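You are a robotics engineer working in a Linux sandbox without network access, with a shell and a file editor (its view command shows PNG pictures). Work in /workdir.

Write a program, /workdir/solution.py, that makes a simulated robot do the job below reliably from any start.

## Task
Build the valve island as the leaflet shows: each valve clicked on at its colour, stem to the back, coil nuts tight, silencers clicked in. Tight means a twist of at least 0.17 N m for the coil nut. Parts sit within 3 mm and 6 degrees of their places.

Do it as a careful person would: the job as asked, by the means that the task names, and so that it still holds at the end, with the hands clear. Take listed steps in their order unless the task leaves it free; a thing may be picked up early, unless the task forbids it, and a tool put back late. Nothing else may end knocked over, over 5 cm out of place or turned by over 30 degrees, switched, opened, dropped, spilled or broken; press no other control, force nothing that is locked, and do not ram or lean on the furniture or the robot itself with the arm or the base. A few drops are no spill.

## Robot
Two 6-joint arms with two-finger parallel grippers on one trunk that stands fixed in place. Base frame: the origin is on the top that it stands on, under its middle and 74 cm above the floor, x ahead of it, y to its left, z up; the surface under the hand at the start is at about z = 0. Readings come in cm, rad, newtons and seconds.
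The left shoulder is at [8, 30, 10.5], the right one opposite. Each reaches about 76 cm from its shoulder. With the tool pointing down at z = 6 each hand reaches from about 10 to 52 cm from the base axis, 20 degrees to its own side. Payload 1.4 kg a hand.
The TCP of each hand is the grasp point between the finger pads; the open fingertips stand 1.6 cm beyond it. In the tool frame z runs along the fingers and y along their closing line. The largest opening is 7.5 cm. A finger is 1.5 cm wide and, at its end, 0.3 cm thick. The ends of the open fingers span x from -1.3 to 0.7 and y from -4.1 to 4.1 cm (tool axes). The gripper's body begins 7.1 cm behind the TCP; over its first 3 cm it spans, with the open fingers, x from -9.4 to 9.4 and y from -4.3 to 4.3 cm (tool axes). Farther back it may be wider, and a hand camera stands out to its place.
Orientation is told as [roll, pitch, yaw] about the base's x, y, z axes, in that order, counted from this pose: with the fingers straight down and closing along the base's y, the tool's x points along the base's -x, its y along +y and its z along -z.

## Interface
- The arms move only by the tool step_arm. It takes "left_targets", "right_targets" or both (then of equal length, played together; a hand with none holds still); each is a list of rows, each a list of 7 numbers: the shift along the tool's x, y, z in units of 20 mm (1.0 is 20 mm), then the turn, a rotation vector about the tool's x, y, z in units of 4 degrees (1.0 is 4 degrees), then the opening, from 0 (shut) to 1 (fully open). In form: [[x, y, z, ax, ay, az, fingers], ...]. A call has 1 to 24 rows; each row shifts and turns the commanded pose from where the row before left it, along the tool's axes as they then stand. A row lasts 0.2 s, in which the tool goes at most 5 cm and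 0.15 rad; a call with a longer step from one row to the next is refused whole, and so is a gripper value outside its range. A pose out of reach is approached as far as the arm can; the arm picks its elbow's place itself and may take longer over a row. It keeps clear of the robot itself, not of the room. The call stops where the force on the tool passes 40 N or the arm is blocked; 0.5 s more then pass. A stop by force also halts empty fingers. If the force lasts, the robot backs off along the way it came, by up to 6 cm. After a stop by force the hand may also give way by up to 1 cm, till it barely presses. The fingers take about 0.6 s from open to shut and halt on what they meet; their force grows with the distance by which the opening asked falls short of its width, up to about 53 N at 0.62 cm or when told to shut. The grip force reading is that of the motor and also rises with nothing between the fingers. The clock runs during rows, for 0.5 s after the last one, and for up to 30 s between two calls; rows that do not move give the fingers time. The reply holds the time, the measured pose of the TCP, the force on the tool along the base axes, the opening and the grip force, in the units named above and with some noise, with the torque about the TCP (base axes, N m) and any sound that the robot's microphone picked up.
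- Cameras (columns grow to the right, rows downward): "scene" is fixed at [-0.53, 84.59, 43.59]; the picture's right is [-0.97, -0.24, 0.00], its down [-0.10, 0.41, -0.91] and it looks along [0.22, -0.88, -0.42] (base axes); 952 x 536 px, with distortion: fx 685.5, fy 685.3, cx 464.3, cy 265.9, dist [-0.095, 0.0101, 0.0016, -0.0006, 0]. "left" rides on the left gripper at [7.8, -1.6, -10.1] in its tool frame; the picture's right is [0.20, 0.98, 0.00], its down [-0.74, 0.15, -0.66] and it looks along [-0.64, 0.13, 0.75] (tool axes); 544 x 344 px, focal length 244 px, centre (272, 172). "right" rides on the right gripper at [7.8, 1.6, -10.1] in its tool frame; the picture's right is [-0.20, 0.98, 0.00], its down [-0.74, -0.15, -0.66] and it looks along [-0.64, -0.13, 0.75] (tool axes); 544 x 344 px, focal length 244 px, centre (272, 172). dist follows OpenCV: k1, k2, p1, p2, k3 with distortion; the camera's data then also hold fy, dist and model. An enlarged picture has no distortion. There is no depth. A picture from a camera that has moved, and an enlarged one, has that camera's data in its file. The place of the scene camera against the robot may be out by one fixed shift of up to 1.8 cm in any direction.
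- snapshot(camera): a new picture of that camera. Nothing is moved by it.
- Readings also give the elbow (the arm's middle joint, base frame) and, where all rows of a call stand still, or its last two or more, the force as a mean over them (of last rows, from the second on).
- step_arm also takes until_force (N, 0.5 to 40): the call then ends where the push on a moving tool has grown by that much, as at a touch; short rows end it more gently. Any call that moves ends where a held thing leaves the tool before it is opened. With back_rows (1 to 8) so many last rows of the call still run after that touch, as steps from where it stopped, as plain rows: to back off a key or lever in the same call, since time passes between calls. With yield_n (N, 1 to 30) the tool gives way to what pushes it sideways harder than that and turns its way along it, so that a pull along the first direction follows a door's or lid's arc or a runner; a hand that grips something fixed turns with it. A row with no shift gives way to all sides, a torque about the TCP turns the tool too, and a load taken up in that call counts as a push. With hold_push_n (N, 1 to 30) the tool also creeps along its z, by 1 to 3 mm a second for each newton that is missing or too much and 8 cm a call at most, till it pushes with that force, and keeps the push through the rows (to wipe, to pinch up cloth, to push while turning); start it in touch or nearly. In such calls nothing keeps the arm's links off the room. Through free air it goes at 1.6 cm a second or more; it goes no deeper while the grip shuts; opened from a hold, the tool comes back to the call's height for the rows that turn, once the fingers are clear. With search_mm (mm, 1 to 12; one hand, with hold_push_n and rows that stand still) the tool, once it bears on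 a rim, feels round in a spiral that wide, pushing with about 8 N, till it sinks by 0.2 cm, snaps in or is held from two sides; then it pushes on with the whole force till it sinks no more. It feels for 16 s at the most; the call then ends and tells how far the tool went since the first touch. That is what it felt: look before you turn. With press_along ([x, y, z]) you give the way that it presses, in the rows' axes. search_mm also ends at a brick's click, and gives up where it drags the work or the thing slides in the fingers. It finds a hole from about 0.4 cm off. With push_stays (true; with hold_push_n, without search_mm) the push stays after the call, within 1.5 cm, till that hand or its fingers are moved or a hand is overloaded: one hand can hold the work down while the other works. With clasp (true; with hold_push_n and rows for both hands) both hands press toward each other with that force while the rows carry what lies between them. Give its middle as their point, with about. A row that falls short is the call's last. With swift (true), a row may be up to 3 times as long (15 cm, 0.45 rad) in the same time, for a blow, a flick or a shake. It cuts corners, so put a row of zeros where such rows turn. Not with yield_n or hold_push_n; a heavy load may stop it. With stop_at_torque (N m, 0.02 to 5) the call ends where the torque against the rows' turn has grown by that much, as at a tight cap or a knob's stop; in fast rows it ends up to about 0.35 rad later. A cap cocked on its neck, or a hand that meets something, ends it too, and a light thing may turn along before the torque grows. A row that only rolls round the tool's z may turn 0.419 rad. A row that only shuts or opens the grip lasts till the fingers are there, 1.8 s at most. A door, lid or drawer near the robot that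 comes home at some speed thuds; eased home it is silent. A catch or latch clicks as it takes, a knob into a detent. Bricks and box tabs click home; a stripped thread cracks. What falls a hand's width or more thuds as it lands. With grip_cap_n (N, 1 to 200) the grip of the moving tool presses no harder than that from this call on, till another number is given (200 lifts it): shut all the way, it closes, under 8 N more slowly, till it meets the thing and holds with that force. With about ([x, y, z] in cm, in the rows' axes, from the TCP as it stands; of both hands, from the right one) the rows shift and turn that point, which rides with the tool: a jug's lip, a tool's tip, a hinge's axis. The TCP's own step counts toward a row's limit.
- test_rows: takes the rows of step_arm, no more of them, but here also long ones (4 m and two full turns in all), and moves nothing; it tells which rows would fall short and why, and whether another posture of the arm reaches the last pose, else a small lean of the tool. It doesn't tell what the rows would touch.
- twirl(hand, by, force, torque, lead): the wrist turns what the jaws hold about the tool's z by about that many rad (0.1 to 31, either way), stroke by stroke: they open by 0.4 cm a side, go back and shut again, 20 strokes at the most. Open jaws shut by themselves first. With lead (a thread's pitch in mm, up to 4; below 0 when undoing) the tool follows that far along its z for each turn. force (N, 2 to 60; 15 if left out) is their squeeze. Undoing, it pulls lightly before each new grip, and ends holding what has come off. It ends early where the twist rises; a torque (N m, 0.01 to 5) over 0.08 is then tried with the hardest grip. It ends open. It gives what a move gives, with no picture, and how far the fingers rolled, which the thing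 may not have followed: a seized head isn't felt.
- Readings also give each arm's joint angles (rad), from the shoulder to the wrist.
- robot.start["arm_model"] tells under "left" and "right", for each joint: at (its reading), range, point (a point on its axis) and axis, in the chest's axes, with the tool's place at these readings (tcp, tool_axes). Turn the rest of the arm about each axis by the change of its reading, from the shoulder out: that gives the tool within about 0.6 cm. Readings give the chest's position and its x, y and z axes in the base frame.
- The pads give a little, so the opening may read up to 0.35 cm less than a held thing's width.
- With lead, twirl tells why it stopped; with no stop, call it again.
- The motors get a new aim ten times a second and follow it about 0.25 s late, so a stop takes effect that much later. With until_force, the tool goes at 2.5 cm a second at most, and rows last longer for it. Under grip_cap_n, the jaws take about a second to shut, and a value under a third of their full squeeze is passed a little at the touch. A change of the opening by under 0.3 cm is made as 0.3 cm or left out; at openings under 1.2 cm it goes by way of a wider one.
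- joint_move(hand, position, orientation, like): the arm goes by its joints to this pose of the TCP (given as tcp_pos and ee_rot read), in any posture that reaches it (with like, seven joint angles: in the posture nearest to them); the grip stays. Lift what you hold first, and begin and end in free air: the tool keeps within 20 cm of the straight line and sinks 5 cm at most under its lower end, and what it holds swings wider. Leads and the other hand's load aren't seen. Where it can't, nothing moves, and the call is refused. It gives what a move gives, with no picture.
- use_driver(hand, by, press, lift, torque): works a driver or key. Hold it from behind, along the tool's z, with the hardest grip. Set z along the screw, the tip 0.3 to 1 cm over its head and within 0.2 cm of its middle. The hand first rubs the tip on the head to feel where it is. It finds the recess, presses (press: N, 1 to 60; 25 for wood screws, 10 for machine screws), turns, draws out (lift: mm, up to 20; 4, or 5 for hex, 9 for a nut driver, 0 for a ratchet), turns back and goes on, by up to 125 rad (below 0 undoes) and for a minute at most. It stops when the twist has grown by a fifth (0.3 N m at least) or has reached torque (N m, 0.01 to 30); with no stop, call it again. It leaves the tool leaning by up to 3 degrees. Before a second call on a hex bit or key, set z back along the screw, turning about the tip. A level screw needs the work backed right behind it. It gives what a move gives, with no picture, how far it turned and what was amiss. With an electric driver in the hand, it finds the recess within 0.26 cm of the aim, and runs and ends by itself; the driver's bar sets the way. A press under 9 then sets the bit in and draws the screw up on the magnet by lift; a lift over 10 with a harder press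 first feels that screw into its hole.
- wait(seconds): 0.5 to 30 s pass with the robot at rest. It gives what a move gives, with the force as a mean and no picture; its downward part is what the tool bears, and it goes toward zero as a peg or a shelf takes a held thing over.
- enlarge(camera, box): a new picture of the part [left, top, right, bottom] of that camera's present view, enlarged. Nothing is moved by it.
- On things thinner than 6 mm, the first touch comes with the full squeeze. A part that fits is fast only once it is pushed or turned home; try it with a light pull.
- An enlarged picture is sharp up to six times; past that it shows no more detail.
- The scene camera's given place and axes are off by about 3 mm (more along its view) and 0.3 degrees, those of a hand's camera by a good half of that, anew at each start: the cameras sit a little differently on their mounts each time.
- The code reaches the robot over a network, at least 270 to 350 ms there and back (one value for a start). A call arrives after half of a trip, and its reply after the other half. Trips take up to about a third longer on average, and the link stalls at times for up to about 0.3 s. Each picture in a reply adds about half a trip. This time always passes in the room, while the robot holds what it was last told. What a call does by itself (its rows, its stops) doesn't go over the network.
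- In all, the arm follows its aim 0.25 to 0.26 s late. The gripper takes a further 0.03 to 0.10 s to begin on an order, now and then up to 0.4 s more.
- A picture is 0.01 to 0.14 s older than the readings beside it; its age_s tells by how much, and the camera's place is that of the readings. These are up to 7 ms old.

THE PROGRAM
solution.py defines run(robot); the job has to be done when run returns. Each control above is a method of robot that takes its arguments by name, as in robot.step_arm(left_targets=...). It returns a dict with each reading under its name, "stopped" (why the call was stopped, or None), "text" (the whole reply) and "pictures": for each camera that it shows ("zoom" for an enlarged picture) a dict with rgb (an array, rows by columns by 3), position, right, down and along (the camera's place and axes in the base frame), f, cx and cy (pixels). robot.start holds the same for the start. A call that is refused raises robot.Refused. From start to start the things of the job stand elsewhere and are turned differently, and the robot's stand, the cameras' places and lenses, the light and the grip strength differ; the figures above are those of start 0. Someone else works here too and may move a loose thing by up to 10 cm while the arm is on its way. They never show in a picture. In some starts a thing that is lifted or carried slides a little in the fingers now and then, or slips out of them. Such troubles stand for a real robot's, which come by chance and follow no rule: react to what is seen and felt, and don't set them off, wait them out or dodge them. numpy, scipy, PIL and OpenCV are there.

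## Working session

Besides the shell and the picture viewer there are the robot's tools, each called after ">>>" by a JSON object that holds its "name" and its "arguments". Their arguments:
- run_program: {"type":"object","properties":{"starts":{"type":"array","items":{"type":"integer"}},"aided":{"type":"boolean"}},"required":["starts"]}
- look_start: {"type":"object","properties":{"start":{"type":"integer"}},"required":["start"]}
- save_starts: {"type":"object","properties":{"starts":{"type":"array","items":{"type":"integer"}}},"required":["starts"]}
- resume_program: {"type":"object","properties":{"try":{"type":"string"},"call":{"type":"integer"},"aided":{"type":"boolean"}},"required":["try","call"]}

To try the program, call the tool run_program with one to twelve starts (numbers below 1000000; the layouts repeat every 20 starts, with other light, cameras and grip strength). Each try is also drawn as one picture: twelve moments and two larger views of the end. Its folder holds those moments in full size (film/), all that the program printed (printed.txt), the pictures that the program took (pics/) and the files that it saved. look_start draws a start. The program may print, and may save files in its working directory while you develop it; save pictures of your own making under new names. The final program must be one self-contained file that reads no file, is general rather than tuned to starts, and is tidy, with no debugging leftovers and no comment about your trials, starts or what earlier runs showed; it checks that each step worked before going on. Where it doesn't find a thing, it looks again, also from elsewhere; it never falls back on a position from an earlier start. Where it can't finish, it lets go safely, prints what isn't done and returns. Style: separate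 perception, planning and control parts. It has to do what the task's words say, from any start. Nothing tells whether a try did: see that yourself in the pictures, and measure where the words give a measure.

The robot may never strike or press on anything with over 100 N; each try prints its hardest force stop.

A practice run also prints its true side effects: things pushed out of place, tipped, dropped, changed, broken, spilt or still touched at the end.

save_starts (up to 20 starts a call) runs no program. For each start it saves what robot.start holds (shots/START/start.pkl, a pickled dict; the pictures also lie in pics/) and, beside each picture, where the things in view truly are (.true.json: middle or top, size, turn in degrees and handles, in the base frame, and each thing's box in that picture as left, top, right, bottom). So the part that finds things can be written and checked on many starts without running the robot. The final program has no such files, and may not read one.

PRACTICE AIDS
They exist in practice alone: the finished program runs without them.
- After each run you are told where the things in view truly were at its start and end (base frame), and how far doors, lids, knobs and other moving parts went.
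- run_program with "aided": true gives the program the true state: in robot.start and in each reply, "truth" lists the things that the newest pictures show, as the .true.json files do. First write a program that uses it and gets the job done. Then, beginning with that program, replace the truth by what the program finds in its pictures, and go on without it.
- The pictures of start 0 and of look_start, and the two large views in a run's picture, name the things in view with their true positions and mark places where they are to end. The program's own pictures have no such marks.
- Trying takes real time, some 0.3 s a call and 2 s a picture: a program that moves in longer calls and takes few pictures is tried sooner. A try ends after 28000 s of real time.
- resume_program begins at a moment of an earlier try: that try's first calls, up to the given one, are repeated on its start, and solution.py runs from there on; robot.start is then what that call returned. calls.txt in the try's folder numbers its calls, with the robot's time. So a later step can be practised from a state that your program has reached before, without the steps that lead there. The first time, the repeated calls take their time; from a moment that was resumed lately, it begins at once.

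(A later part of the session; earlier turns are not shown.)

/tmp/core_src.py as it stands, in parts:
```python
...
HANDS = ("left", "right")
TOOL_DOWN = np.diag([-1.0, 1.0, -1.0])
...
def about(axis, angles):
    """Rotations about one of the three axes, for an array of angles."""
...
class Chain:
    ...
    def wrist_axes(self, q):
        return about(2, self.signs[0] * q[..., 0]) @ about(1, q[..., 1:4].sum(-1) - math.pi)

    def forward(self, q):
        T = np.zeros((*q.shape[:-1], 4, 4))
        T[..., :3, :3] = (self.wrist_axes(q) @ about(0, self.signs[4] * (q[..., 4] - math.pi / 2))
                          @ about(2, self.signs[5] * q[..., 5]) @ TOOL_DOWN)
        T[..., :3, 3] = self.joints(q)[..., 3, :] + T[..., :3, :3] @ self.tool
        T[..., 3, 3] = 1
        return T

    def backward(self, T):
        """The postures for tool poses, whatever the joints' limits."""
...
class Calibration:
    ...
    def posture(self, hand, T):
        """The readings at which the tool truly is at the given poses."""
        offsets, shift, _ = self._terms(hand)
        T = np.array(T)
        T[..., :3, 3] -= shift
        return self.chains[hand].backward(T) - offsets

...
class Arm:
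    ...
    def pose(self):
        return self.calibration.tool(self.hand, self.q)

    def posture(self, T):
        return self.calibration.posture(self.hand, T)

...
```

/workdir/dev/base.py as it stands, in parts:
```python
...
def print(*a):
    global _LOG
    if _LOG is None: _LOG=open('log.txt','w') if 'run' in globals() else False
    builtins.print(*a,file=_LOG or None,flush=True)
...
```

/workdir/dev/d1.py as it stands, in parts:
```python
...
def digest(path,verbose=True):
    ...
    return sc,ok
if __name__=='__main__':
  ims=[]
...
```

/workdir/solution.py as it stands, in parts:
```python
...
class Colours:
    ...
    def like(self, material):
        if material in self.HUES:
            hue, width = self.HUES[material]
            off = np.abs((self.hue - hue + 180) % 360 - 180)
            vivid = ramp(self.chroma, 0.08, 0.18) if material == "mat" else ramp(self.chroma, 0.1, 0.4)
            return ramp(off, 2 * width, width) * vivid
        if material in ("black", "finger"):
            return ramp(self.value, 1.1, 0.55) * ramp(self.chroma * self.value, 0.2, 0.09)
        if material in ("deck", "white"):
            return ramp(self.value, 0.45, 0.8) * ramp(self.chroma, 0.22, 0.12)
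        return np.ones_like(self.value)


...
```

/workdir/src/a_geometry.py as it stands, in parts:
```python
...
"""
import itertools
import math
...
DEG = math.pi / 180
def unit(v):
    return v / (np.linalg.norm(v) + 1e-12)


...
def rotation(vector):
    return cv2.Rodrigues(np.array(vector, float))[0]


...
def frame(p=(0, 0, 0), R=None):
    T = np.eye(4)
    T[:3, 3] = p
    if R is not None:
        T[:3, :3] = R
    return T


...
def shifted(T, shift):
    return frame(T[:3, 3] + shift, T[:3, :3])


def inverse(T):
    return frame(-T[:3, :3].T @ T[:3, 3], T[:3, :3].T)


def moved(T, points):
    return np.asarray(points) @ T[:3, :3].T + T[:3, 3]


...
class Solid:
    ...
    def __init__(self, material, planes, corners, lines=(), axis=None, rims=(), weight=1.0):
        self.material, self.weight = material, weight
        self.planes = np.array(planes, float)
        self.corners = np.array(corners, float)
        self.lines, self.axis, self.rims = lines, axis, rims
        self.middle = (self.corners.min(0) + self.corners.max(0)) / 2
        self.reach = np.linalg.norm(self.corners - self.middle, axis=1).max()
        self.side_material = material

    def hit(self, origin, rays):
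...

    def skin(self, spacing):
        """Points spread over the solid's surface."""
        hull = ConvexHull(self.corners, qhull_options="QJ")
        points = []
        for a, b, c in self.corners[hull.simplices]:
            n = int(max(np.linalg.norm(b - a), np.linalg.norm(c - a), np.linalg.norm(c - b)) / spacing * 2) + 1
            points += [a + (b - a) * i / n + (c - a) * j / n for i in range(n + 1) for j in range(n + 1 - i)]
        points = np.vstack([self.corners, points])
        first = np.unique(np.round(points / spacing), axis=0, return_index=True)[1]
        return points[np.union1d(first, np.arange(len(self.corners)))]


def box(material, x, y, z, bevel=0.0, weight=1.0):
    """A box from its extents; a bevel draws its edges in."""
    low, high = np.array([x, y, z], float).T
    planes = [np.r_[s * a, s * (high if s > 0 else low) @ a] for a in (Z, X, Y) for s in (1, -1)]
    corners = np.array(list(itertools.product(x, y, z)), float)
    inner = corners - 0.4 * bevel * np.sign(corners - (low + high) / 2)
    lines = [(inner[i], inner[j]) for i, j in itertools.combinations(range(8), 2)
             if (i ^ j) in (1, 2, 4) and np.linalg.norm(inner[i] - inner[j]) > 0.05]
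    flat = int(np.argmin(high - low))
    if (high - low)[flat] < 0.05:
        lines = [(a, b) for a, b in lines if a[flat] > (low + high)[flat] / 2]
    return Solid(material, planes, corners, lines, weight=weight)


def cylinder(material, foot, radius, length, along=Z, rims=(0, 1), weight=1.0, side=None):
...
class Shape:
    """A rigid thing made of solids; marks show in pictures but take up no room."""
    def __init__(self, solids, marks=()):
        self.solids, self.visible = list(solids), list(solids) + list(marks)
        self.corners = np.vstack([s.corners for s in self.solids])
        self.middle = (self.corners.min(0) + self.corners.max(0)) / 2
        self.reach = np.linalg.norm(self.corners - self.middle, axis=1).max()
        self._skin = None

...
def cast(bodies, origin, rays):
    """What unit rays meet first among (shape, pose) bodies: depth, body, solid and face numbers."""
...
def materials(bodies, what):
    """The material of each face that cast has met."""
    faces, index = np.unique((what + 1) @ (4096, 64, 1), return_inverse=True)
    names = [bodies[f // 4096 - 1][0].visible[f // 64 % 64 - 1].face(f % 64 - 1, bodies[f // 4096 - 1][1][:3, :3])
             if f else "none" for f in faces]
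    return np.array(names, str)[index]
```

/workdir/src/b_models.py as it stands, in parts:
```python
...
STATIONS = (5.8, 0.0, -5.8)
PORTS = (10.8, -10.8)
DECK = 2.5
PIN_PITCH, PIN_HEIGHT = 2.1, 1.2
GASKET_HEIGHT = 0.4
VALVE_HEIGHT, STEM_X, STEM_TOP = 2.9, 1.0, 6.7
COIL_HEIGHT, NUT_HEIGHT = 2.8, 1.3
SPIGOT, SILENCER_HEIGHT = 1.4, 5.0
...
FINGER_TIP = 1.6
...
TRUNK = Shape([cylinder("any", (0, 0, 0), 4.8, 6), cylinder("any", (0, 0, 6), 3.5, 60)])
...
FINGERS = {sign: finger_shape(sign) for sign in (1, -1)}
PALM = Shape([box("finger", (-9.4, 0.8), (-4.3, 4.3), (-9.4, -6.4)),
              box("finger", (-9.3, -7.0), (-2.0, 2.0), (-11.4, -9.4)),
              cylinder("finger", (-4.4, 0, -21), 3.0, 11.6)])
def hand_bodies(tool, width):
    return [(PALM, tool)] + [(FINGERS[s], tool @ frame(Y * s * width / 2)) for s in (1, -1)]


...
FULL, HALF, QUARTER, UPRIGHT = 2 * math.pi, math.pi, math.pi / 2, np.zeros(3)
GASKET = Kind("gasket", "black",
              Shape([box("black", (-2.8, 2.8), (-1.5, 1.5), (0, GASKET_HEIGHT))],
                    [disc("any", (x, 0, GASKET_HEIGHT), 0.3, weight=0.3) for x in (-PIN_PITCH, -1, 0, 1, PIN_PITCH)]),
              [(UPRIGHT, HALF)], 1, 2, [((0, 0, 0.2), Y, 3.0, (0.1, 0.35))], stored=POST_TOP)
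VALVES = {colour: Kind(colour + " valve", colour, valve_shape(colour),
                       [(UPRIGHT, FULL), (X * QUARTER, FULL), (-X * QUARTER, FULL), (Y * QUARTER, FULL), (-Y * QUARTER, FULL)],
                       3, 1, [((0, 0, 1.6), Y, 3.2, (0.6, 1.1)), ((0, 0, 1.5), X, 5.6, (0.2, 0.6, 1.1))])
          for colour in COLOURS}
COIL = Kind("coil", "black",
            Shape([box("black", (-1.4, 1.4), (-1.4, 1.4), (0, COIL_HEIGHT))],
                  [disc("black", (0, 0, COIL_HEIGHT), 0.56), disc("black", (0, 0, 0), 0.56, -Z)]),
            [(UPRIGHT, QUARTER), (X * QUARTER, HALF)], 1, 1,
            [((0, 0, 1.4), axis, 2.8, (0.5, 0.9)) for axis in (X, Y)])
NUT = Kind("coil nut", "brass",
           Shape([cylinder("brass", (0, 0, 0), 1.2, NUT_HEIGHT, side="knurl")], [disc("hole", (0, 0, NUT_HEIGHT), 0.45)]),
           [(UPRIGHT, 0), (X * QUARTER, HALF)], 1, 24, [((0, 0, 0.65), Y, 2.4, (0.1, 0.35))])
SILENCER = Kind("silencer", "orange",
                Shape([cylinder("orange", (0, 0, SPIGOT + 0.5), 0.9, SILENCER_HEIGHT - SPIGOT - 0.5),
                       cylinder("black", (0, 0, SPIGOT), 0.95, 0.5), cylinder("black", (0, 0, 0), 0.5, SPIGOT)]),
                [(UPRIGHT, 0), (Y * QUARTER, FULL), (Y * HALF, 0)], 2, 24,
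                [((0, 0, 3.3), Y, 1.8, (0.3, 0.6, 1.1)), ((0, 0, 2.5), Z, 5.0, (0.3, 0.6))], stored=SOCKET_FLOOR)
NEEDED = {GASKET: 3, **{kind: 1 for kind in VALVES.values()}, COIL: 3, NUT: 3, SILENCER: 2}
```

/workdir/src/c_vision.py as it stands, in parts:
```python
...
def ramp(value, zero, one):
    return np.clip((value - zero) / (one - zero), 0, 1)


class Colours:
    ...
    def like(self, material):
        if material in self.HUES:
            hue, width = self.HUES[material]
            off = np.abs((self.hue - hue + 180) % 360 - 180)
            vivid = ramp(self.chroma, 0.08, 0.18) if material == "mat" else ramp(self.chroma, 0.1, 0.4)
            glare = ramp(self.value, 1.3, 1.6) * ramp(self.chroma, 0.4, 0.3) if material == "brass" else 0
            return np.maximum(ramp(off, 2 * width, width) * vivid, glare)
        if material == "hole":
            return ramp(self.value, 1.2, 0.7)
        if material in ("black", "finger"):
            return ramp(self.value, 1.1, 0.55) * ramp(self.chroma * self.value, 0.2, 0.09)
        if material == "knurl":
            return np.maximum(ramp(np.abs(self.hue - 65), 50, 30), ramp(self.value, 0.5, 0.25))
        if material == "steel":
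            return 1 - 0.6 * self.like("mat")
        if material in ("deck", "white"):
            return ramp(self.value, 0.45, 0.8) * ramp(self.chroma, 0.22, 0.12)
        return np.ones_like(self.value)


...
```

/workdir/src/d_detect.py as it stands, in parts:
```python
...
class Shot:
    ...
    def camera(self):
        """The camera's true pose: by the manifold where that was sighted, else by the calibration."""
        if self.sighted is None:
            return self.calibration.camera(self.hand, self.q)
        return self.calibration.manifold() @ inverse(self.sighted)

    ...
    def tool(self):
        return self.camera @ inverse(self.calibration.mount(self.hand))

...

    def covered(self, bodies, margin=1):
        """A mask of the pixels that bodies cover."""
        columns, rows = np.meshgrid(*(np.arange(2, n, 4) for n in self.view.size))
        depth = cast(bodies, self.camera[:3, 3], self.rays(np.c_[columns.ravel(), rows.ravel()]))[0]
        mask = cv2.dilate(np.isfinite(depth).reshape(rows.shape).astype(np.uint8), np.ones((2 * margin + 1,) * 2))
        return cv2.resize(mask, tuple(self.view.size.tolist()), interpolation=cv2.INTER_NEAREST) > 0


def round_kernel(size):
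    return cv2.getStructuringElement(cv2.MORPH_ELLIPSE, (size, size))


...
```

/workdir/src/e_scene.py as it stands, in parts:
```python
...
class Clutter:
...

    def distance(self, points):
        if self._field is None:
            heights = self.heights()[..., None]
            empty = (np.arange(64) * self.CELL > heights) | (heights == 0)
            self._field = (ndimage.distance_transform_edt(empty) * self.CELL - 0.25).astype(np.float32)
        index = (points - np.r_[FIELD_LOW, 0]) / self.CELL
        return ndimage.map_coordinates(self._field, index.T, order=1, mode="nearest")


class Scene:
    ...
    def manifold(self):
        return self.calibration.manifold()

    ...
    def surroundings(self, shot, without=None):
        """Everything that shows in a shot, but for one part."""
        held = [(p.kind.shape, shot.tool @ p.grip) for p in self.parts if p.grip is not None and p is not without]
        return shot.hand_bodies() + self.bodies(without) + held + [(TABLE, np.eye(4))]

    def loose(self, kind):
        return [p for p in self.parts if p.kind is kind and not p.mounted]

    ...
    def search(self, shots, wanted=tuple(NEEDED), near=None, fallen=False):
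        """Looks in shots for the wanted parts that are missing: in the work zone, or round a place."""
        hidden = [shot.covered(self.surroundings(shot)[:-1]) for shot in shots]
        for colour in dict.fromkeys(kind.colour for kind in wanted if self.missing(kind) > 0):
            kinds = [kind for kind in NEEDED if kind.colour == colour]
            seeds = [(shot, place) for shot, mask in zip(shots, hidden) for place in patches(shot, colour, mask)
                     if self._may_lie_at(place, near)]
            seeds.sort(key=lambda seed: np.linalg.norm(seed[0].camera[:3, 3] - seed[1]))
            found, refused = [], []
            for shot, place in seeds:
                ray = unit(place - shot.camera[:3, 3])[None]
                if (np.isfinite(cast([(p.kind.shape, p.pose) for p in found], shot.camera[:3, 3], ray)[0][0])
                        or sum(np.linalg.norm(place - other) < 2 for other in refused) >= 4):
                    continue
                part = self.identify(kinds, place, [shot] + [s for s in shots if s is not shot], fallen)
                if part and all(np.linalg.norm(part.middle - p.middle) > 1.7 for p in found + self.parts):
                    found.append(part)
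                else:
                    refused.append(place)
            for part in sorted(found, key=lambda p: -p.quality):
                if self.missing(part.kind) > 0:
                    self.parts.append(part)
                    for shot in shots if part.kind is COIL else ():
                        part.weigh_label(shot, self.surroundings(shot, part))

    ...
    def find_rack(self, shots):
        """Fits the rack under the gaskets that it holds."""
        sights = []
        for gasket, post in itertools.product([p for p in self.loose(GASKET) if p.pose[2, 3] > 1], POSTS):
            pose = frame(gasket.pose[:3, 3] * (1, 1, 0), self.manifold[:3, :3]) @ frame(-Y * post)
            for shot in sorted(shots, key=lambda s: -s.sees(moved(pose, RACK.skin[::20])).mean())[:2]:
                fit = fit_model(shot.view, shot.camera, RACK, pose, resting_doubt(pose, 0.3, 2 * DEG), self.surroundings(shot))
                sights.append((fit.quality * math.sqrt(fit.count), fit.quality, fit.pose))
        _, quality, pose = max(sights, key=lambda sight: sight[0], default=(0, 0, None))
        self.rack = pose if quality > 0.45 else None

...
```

View /workdir/v/a.png

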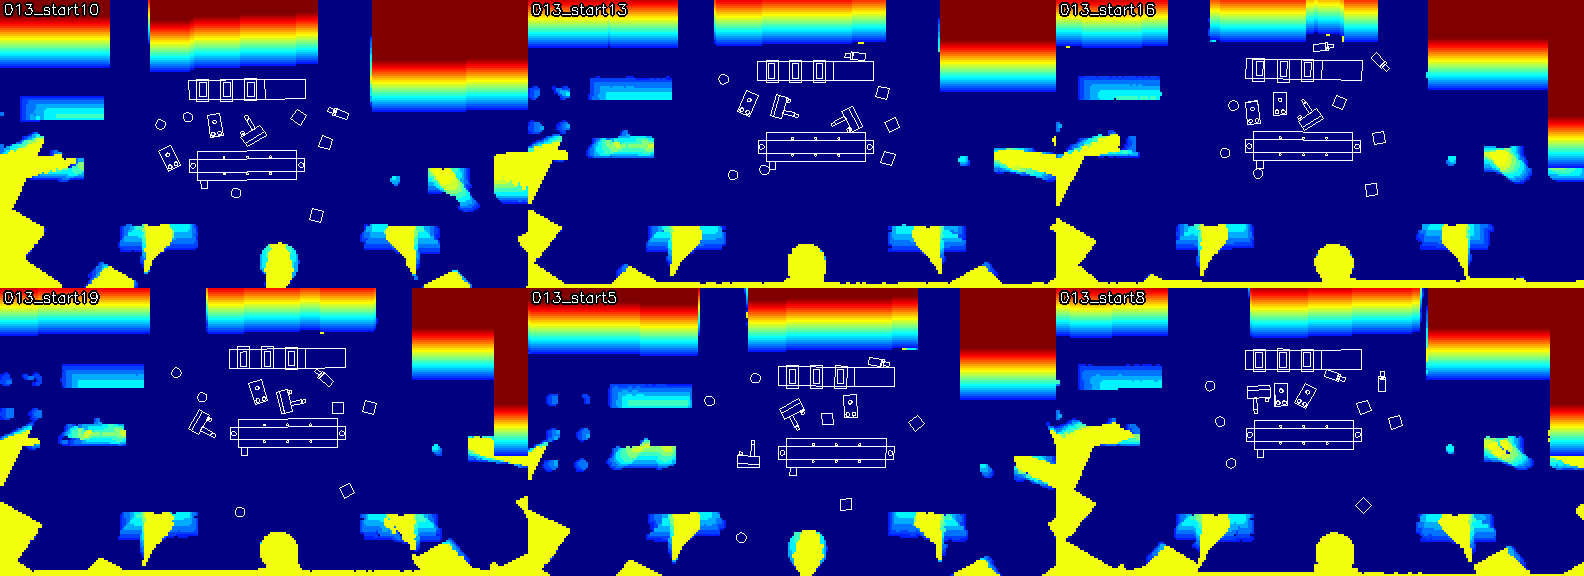

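```bash
cd /workdir; cat > dev/sub.py <<'E'
def sub(p,a,b):
    p='/workdir/src/'+p;s=open(p).read();assert s.count(a)>=1,(p,a);open(p,'w').write(s.replace(a,b))
def span(p,a,z,b):
    """replace from marker a up to (not including) marker z"""
    p='/workdir/src/'+p;s=open(p).read();i=s.index(a);j=len(s) if z is None else s.index(z,i+1);open(p,'w').write(s[:i]+b+s[j:])
E
cd dev; python - <<'E'
from sub import *
sub('c_vision.py','''            glare = ramp(self.value, 1.3, 1.6) * ramp(self.chroma, 0.4, 0.3) if material == "brass" else 0
            return np.maximum(ramp(off, 2 * width, width) * vivid, glare)
''','''            return ramp(off, 2 * width, width) * vivid
        if material == "polished brass":
            return np.maximum(self.like("brass"), ramp(self.value, 1.3, 1.6) * ramp(self.chroma, 0.4, 0.3))
''')
sub('b_models.py','Shape([cylinder("brass", (0, 0, 0), 1.2, NUT_HEIGHT, side="knurl")], [disc','Shape([cylinder("polished brass", (0, 0, 0), 1.2, NUT_HEIGHT, side="knurl")],\n                 [disc')
span('d_detect.py','    def covered(','def round_kernel','''    def covered(self, bodies, margin=1, but=()):
        """A mask of the pixels that bodies cover, but for their faces of some materials."""
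        columns, rows = np.meshgrid(*(np.arange(2, n, 4) for n in self.view.size))
        what = cast(bodies, self.camera[:3, 3], self.rays(np.c_[columns.ravel(), rows.ravel()]))[1]
        mask = ~np.isin(materials(bodies, what), ("none", *but)).reshape(rows.shape)
        mask = cv2.dilate(mask.astype(np.uint8), np.ones((2 * margin + 1,) * 2))
        return cv2.resize(mask, tuple(self.view.size.tolist()), interpolation=cv2.INTER_NEAREST) > 0


''')
sub('e_scene.py','hidden = [shot.covered(self.surroundings(shot)[:-1]) for shot in shots]','hidden = [shot.covered(self.surroundings(shot), but=("mat", "white", "deck", "mirror")) for shot in shots]')
span('a_geometry.py','    def skin(self, spacing):','def box(','''    def skin(self, spacing):
        """Points spread over the solid's surface."""
        hull = ConvexHull(self.corners, qhull_options="QJ")
        points = []
        for a, b, c in self.corners[hull.simplices]:
            n = int(max(np.linalg.norm(b - a), np.linalg.norm(c - a), np.linalg.norm(c - b)) / spacing * 2) + 1
            points += [a + (b - a) * i / n + (c - a) * j / n for i in range(n + 1) for j in range(n + 1 - i)]
        points = np.vstack([self.corners[::1 if self.axis is None else 2], points])
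        return points[np.sort(np.unique(np.round(points / spacing), axis=0, return_index=True)[1])]


''')
span('a_geometry.py','        self._skin = None','    def distance(self, points):\n        return np.min','''
    @functools.cached_property
    def skin(self):
        return np.vstack([self.corners[::2]] + [s.skin(1.0) for s in self.solids])

''')
sub('a_geometry.py','import itertools','import functools\nimport itertools')
sub('e_scene.py','RACK.skin[::20]','RACK.skin[::10]')
E
cat > ../src/g_planning.py <<'E'


# ======================================================================================
# Planning: room for the hand, routes, viewpoints, and grasps with the regrasps between them
# ======================================================================================

PARKED = np.array([-0.8, -0.4, 1.75, 1.35, 1.57, 0.8])
READY = np.array([0.0, -0.1, 1.7, 1.35, 1.57, 0.0])
ROUTE_CLEARANCE, JOINT_MARGIN = 1.5, 0.06
LEAST_GAP, REGRASP_COST = 0.7, 2.5


def carried(poses, points):
    """Points of a body at each of many poses."""
    return points @ poses[..., :3, :3].swapaxes(-1, -2) + poses[..., None, :3, 3]


@functools.lru_cache
def hand_balls(hand, opening):
    """Balls that cover a hand, in the tool's frame: x, y, z and radius."""
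    def balls(points, radius):
        return np.c_[points, np.full(len(points), radius)]

    parts = [balls(PALM.solids[0].skin(1.6), 0.5), balls([(-4.4, 0, z) for z in (-11, -14, -17)], 3.6)]
    lens = np.array([8.7, -1.8 if hand == "left" else 1.8, -10.9])
    parts += [balls([lens], 2.0), balls(np.linspace((-1.4, 0, -12), lens, 8), 1.1)]
    for sign, finger in FINGERS.items():
        tip, blade, root = finger.solids
        for points, radius in ((np.vstack([tip.corners, tip.skin(0.55)]), 0.0), (blade.skin(1.1), 0.25), (root.skin(1.5), 0.4)):
            parts.append(balls(points + Y * sign * opening / 2, radius))
    return np.vstack(parts)


class Room:
    """How much room a hand has among the things of the scene and the robot's own body."""

    def __init__(self, scene, hand, postures, without=None):
        self.scene, self.hand, self.calibration = scene, hand, scene.calibration
        self.chain = self.calibration.chains[hand]
        self.bodies = [(shape, inverse(pose)) for shape, pose in scene.bodies(without) + [(TRUNK, np.eye(4))]]
        other = HANDS[1 - HANDS.index(hand)]
        chain, q = self.calibration.chains[other], postures[other]
        line = np.vstack([chain.base, chain.joints(q), moved(chain.forward(q), [(-4, 0, -7), (0, 0, -2), (7, 0, -11)])])
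        self.robot = np.vstack([np.linspace(a, b, 5) for a, b in zip(line, line[1:])] + [self.chain.base + Z * 4])

    def at_points(self, points):
        """Distances of points from everything but the table; they count up to 3 cm."""
        room = np.full(len(points), 3.0)
        if self.scene.manifold_shape is not None:
            room = np.minimum(room, self.scene.clutter.distance(points) - 0.2)
        for shape, into in self.bodies:
            local = moved(into, points)
            close = ((local > shape.low - 3) & (local < shape.high + 3)).all(1)
            if close.any():
                room[close] = np.minimum(room[close], shape.distance(local[close]))
        return room

    def around(self, q, opening, load=None):
        """For each posture, the hand's distance from things and its height above the table."""
        balls = hand_balls(self.hand, round(opening, 1))
        if load is not None:
            balls = np.vstack([balls, np.c_[load, np.full(len(load), 0.1)]])
        points = carried(self.calibration.tool(self.hand, q), balls[:, :3])
        things = (self.at_points(points.reshape(-1, 3)).reshape(points.shape[:2]) - balls[:, 3]).min(1)
        joints = self.chain.joints(q)
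        motor = joints[:, 3] + self.chain.wrist_axes(q)[:, :, 0] * 5
        wrist = np.stack([joints[:, 2], joints[:, 3], motor], axis=1)
        things = np.minimum(things, self.scene.clutter.distance(wrist.reshape(-1, 3)).reshape(-1, 3).min(1) - 4)
        upper_arm = np.linspace(joints[:, 0], joints[:, 1], 6, axis=1)
        robot = np.concatenate([upper_arm, np.broadcast_to(self.robot, (len(q), *self.robot.shape))], axis=1)
        outer = np.concatenate([points[:, ::6], wrist], axis=1)
        gaps = np.linalg.norm(outer[:, :, None] - robot[:, None], axis=3).min(2) - 6.5
        gaps[:, -3:] -= 2.5
        return np.minimum(things, gaps.min(1)), (points[..., 2] - balls[:, 3]).min(1)

    def clearance(self, q, opening, load=None):
        return np.minimum(*self.around(np.atleast_2d(q), opening, load))

    def _raised(self, q, up, back):
        T = self.chain.forward(q)
        q = self.chain.backward(shifted(T, up * Z - back * unit((T[:3, 3] - self.chain.base) * (1, 1, 0))))
        return np.clip(q, self.chain.limits[:, 0] + 0.04, self.chain.limits[:, 1] - 0.04)

    def _spare(self, path, opening, load):
        """The least room that is to spare on a path; near its ends less is asked for."""
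        q = np.vstack([np.linspace(a, b, 2 + int(np.abs(b - a).max() / 0.04)) for a, b in zip(path, path[1:])])
        room = self.clearance(q, opening, load)
        along = np.r_[0, np.cumsum(np.linalg.norm(np.diff(self.chain.forward(q)[:, :3, 3], axis=0), axis=1))]
        asked = np.minimum(room[0] + 0.2 * along, room[-1] + 0.2 * (along[-1] - along)) - 0.25
        return (room - np.minimum(asked, ROUTE_CLEARANCE)).min()

    def route(self, start, end, opening, load=None):
        """Postures that lead clear of everything from one posture to another, or None."""
        lifts = [(0, 0), (3, 0), (6, 0), (9, 0), (13, 0), (3, 5), (8, 5), (13, 8), (18, 12)]
        firsts, lasts = ([self._raised(q, *lift) for lift in lifts] for q in (start, end))
        paths = [np.array([start, a, b, end]) for a in firsts for b in lasts]
        paths.sort(key=lambda path: np.linalg.norm(np.diff(path[:, :4], axis=0), axis=1).sum())
        paths += [np.array([start, a, READY, b, end]) for a in firsts[2::2] for b in lasts[2::2]]
        best = (-0.8, None)
        for path in paths:
            spare = self._spare(path, opening, load)
            if spare >= 0:
                return path[1:]
            best = max(best, (spare, path[1:]), key=lambda pair: pair[0])
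        return best[1]

    def viewpoint(self, q_now, points, distance, random, normals=None, opening=0.4):
        """A posture from which the camera sees points well, from the side of their normals. Returns its worth too."""
        count, mount = 3000, self.calibration.mount(self.hand)
        yaw, pitch, roll = random.uniform((-math.pi, -0.6, -0.4), (math.pi, 0.6, 0.4), (count, 3)).T
        tools = np.tile(np.eye(4), (count, 1, 1))
        tools[:, :3, :3] = about(2, yaw) @ about(1, pitch) @ about(0, roll) @ TOOL_DOWN
        sights = np.c_[random.uniform((-0.4, -0.5), (0.4, -0.25), (count, 2)), np.ones(count)]
        sights *= distance * random.uniform(0.85, 1.3, (count, 1)) / np.linalg.norm(sights, axis=1, keepdims=True)
        tools[:, :3, 3] = points.mean(0) - (tools[:, :3, :3] @ moved(mount, sights)[..., None])[..., 0]
        q = self.calibration.posture(self.hand, tools)
        reached = (self.chain.margin(q) > JOINT_MARGIN) & (tools[:, 2, 3] > 5)
        q, tools = q[reached], tools[reached]
        offsets = points - (tools @ mount)[:, None, :3, 3]
        local, ranges = offsets @ (tools @ mount)[:, :3, :3], np.linalg.norm(offsets, axis=2)
        rays = offsets / ranges[..., None]
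        worth = (np.abs(local[..., :2]) < local[..., 2:] * (1.05, 0.66)).all(2) * distance / ranges
        if normals is None:
            worth = worth * ramp(-rays[..., 2], 0.3, 0.8) * (1 - 0.3 * ramp(-rays[..., 2], 0.9, 0.97))
        else:
            worth = worth * ramp(-(rays * normals).sum(2), 0.2, 0.5)
        effort = 0.04 * np.abs(q - q_now).sum(1)
        best = (0.0, None)
        for i in np.argsort(effort - worth.mean(1))[:80]:
            if worth[i].mean() - effort[i] > best[0] and self.clearance(q[i], opening)[0] > 2:
                bodies = hand_bodies(tools[i], opening) + self.scene.bodies()
                seen = cast(bodies, (tools[i] @ mount)[:3, 3], rays[i])[0] > ranges[i] - 0.3
                best = max(best, ((worth[i] * seen).mean() - effort[i], q[i]), key=lambda pair: pair[0])
        return best


@functools.lru_cache
def grasps_of(kind):
    """All grasps of a kind of part: the tool's pose in the part's frame, the width gripped, and a cost."""
    poses, widths, costs = [], [], []
    for point, axis, width, depths in kind.pinches:
        balls = hand_balls("left", round(width + LEAST_GAP, 1))
        down = -Z if axis[2] == 0 else X
        for closing, step, depth in itertools.product((axis, -axis), range(48), depths):
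            z = rotation(axis * step * 7.5 * DEG) @ down
            T = frame(point + (depth - FINGER_TIP) * z, np.c_[np.cross(closing, z), closing, z])
            if (kind.shape.distance(moved(T, balls[:, :3])) - balls[:, 3]).min() > 0.2:
                poses.append(T)
                widths.append(width)
                costs.append(0.5 * (1 - depth / max(depths)) + 0.3 * (width > 4))
    return np.array(poses), np.array(widths), np.array(costs)


class Place:
    """Somewhere that a part may be: its pose, and how far the hand must be able to rise there."""

    def __init__(self, pose, rise, final=False):
        self.pose, self.rise, self.final = pose, rise, final


def rise_over(kind, pose):
    """How far the hand must rise for its fingertips to clear a part."""
    return np.ptp(moved(pose, kind.shape.corners)[:, 2]) + 1.5


class Move:
    """One carry: which hand takes which part with what tool pose and width, and where the part goes."""

    def __init__(self, part, hand, tool, width, place, put, cost):
        self.part, self.hand, self.tool, self.width = part, hand, tool, width
        self.place, self.put, self.cost = place, put, cost


class Carrying:
    """Plans how one part gets to one of its goals, if need be by way of free spots on the table.

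    A node is one hand in one grasp with the part at one place. Nodes are costed roughly in bulk, and checked
    for room only when the cheapest chain of carries uses them.
    """

    def __init__(self, scene, part, goals, spots=(), grasps=None, hands=HANDS):
        self.scene, self.part, self.hands = scene, part, hands
        self.grasps, self.widths, self.grasp_costs = grasps or grasps_of(part.kind)
        self.rooms = {hand: Room(scene, hand, dict.fromkeys(HANDS, PARKED), part) for hand in hands}
        self.places, self.nodes = [], []
        self._add([Place(part.pose, rise_over(part.kind, part.pose))])
        self._add(goals)
        for rest, period in part.kind.rests[part.kind is SILENCER:part.kind.usual] if len(spots) else ():
            yaws = np.arange(0, FULL, 20 * DEG) if period else [0.0]
            rise = rise_over(part.kind, rest)
            self._add([Place(frame(spot, about(2, yaw)) @ rest, rise) for spot in spots for yaw in yaws])
        self.place, self.hand, self.grasp, self.tool, self.cost = (np.concatenate(a) for a in zip(*self.nodes))
        self.key = self.hand * len(self.grasps) + self.grasp
        self.final = np.array([place.final for place in self.places])[self.place]
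        self.checked = np.zeros(len(self.cost), bool)

    def _add(self, places):
        """Adds the nodes of places that differ only by a shift and a yaw."""
        first, final, kind = len(self.places), places[0].final, self.part.kind
        self.places += places
        local = (kind.alike[:, None] @ self.grasps).reshape(-1, 4, 4)
        grasp = np.tile(np.arange(len(self.grasps)), len(kind.alike))
        tools = places[0].pose @ local
        balls = hand_balls("left", 3.0)
        lowest = (tools[:, 2, :3] @ balls[:, :3].T + tools[:, 2, 3:] - balls[:, 3]).min(1)
        tilt = np.arccos(np.clip(-tools[:, 2, 2], -1, 1))
        keep = (lowest > 0.04) & (np.abs(tools[:, 2, 1]) < 0.2) & (tilt < (0.1 if final and kind is NUT else 1.05))
        cost = (self.grasp_costs[grasp] + (1.5 if final else 0.6) * tilt + 2 * np.abs(tools[:, 2, 1]))[keep]
        tools = np.array([place.pose for place in places])[:, None] @ local[keep]
        if final:
            cost = cost + 0.3 * (1 + tools[..., 0, 0]) + 2 * np.maximum(0, -tools[..., 2, 0] - 0.35)
        for number, hand in enumerate(HANDS):
            if hand in self.hands:
                chain, above = self.scene.calibration.chains[hand], frame(Z * places[0].rise) @ tools
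                margin = np.minimum(*(chain.margin(self.scene.calibration.posture(hand, T)) for T in (tools, above)))
                place, index = np.nonzero(margin > JOINT_MARGIN)
                self.nodes.append((first + place, np.full(len(place), number), grasp[keep][index], tools[place, index],
                                   (cost + 3 * np.maximum(0, 0.25 - margin))[place, index]))

    def _check(self, node):
        hand, place = HANDS[self.hand[node]], self.places[self.place[node]]
        room, q = self.rooms[hand], self.scene.calibration.posture(hand, self.tool[node])
        things, table = (a[0] for a in room.around(q[None], self.widths[self.grasp[node]] + LEAST_GAP))
        if self.place[node] and not place.final:
            things = min(things, room.at_points(moved(place.pose, self.part.kind.shape.skin)).min() - 1)
        self.checked[node] = True
        self.cost[node] += np.inf if things < 0.1 else 2.5 * max(0, 0.7 - things) + 4 * max(0, 0.25 - table)

    def _cheapest(self, held):
        """The nodes of the cheapest chain: take, put, take, put and so on; a held part is not taken first."""
        start, between_ = self.place == 0, (self.place > 0) & ~self.final
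        putting = np.where(self.final, self.cost, np.inf)
        for _ in range(4):
            onward = np.full(2 * len(self.grasps), np.inf)
            np.minimum.at(onward, self.key, putting)
            taking = self.cost + onward[self.key]
            leaving = np.full(len(self.places), np.inf)
            np.minimum.at(leaving, self.place, taking)
            putting = np.where(between_, self.cost + REGRASP_COST + leaving[self.place], putting)
        choice, chain = np.where(start, taking, np.inf) if held is None else np.where(held, putting, np.inf), []
        if not np.isfinite(choice.min(initial=np.inf)):
            return np.inf, []
        total = choice.min()
        while not (chain and self.final[chain[-1]]):
            chain.append(node := int(choice.argmin()))
            if (len(chain) + (held is not None)) % 2:
                choice = np.where(self.key == self.key[node], putting, np.inf)
            else:
                choice = np.where(self.place == self.place[node], taking, np.inf)
        return total, chain

    def solve(self, held=None):
        for _ in range(600):
            total, chain = self._cheapest(held)
            if self.checked[chain].all():
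                return total, chain
            for node in chain:
                if not self.checked[node]:
                    self._check(node)
        return np.inf, []

    def first_move(self):
        for node in np.flatnonzero(self.place == 0):
            self._check(node)
        total, chain = self.solve()
        if not chain:
            return None
        take, put = chain[:2]
        return Move(self.part, HANDS[self.hand[take]], self.tool[take], self.widths[self.grasp[take]],
                    self.places[self.place[put]], self.tool[put], total)


def free_spots(scene, part, random, count=14):
    """Spots of bare table, well spread, where a part can be set down and taken again."""
    x, y = np.meshgrid(np.arange(11.0, 44, 1.5), scene.manifold[1, 3] + np.arange(-27.0, 27, 1.5))
    spots = np.c_[x.ravel(), y.ravel(), np.zeros(x.size)]
    room = Room(scene, HANDS[0], dict.fromkeys(HANDS, PARKED), part)
    ring = np.vstack([about(2, np.arange(8) * math.pi / 4) @ X * radius for radius in (1.5, 4)]) + Z * 0.5
    spots = spots[room.at_points((spots[:, None] + ring).reshape(-1, 3)).reshape(len(spots), -1).min(1) > 1.5]
    chosen = list(spots[random.permutation(len(spots))[:1]])
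    while 0 < len(chosen) < min(count, len(spots)):
        chosen.append(spots[np.linalg.norm(spots[:, None] - chosen, axis=2).min(1).argmax()])
    return chosen


def plan_move(scene, parts, goals, random):
    """The first carry of the cheapest way to bring one of the parts to one of the goals, or None."""
    def cheapest(moves):
        return min(filter(None, moves), key=lambda move: move.cost, default=None)

    direct = cheapest(Carrying(scene, part, goals).first_move() for part in parts)
    if direct and direct.cost < REGRASP_COST + 2:
        return direct
    return cheapest(Carrying(scene, part, goals, free_spots(scene, part, random)).first_move() for part in parts)


SEATS = {GASKET: (0, DECK, PIN_HEIGHT), COIL: (STEM_X, DECK + GASKET_HEIGHT + VALVE_HEIGHT, STEM_TOP - VALVE_HEIGHT),
         NUT: (STEM_X, DECK + GASKET_HEIGHT + VALVE_HEIGHT + COIL_HEIGHT, STEM_TOP - VALVE_HEIGHT - COIL_HEIGHT),
         SILENCER: (0, DECK - SPIGOT, SPIGOT),
         **{kind: (0, DECK + GASKET_HEIGHT, PIN_HEIGHT - GASKET_HEIGHT) for kind in VALVES.values()}}


def seat_of(scene, kind, y):
    """Where a part belongs at a station or port; the place's rise takes it just clear of what it goes over."""
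    x, z, travel = SEATS[kind]
    return Place(scene.manifold @ frame((x, y, z)), travel + 1.0, final=True)
E
python - <<'E'
from sub import *
sub('a_geometry.py','''        self.middle = (self.corners.min(0) + self.corners.max(0)) / 2
        self.reach = np.linalg.norm(self.corners - self.middle, axis=1).max()

    @functools''','''        self.low, self.high = self.corners.min(0), self.corners.max(0)
        self.middle = (self.low + self.high) / 2
        self.reach = np.linalg.norm(self.corners - self.middle, axis=1).max()

    @functools''')
E
cat > p1.py <<'E'
from d1 import *
def describe(m):
    T=m.tool;U=m.put;f=lambda T:'tilt %d yaw %d'%(math.degrees(math.acos(-T[2,2]))*(1 if T[2,0]>0 else -1),math.degrees(math.atan2(T[1,1],T[0,1]))-90)
    return '%s %s w%.1f c%.1f [%s]->%s(%.0f,%.0f) up%.0f [%s]'%(m.part.kind.name[:6],m.hand[0],m.width,m.cost,f(T),'GOAL' if m.place.final else 'spot',*m.place.pose[:2,3],m.place.pose[2,2],f(U))
def dry(sc,rng):
    for kinds in ([GASKET],list(VALVES.values()),[COIL],[NUT],[SILENCER]):
      for kind in kinds:
        ys=list(PORTS if kind is SILENCER else STATIONS) if len(kinds)==1 else [STATIONS[sc.colours.index(kind.colour)]]
        o=[];t=time.time()
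        while ys and sc.loose(kind) and len(o)<9:
            goals=[seat_of(sc,kind,y) for y in ys];m=plan_move(sc,sc.loose(kind),goals,rng)
            if m is None: o.append('NO PLAN %s %s'%(kind.name,[p.middle for p in sc.loose(kind)]));break
            o.append(describe(m));m.part.pose=m.place.pose
            if m.place.final: m.part.mounted=True;ys.pop(goals.index(m.place))
        print('  %.1fs'%(time.time()-t),' | '.join(o))
if __name__=='__main__':
  print({k.name:len(grasps_of(k)[0]) for k in NEEDED},len(hand_balls('left',3.0)))
  for path in sorted(glob.glob(sys.argv[1])):
    sc,shots=digest(path,False);dry(sc,np.random.default_rng(0))
E
python p1.py '../runs/013_start1[36]/survey.pkl'
```

```text
{'gasket': 124, 'red valve': 48, 'yellow valve': 48, 'blue valve': 48, 'coil': 48, 'coil nut': 192, 'silencer': 366} 527
013_start13 shots 14 sighted 5 man [29.067 -2.163 -0.002] rack [48.005  2.809] t [ 2.2 11.2  0.8] missing {'silencer': 1}
  0.9s NO PLAN gasket [array([47.807, -3.179,  1.606]), array([47.889,  8.742,  1.611]), array([47.87 ,  2.799,  1.611])]
  0.1s NO PLAN red valve [array([ 35.753, -10.881,   1.597])]
  0.1s NO PLAN yellow valve [array([39.808, 14.806,  1.905])]
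  0.1s NO PLAN blue valve [array([39.036,  6.587,  1.585])]
  0.2s NO PLAN coil [array([ 42.533, -18.904,   1.382]), array([ 26.113, -20.229,   1.399]), array([ 34.469, -21.342,   1.382])]
  6.7s NO PLAN coil nut [array([23.22 , 10.663,  0.638]), array([22.02 , 18.483,  0.633]), array([45.921, 20.908,  0.636])]
  1.7s NO PLAN silencer [array([ 51.564, -12.98 ,   0.928])]
013_start16 shots 14 sighted 6 man [29.145  7.928 -0.003] rack [48.48  12.776] t [ 1.5 14.   0.7] missing {'coil nut': 1}
  0.8s NO PLAN gasket [array([48.115,  6.833,  1.617]), array([48.003, 12.856,  1.608]), array([48.093, 19.018,  1.604])]
  0.1s NO PLAN red valve [array([36.188,  6.332,  1.62 ])]
  0.1s NO PLAN yellow valve [array([37.536, 20.532,  1.911])]
  0.1s NO PLAN blue valve [array([39.786, 13.719,  1.917])]
  0.2s NO PLAN coil [array([40.175, -1.094,  1.368]), array([ 31.293, -10.958,   1.39 ]), array([18.283, -9.142,  1.368])]
  4.7s NO PLAN coil nut [array([39.338, 25.367,  0.633]), array([22.311, 19.279,  0.639])]
  4.2s NO PLAN silencer [array([ 50.777, -10.745,   0.921]), array([53.962,  3.862,  0.938])]
```

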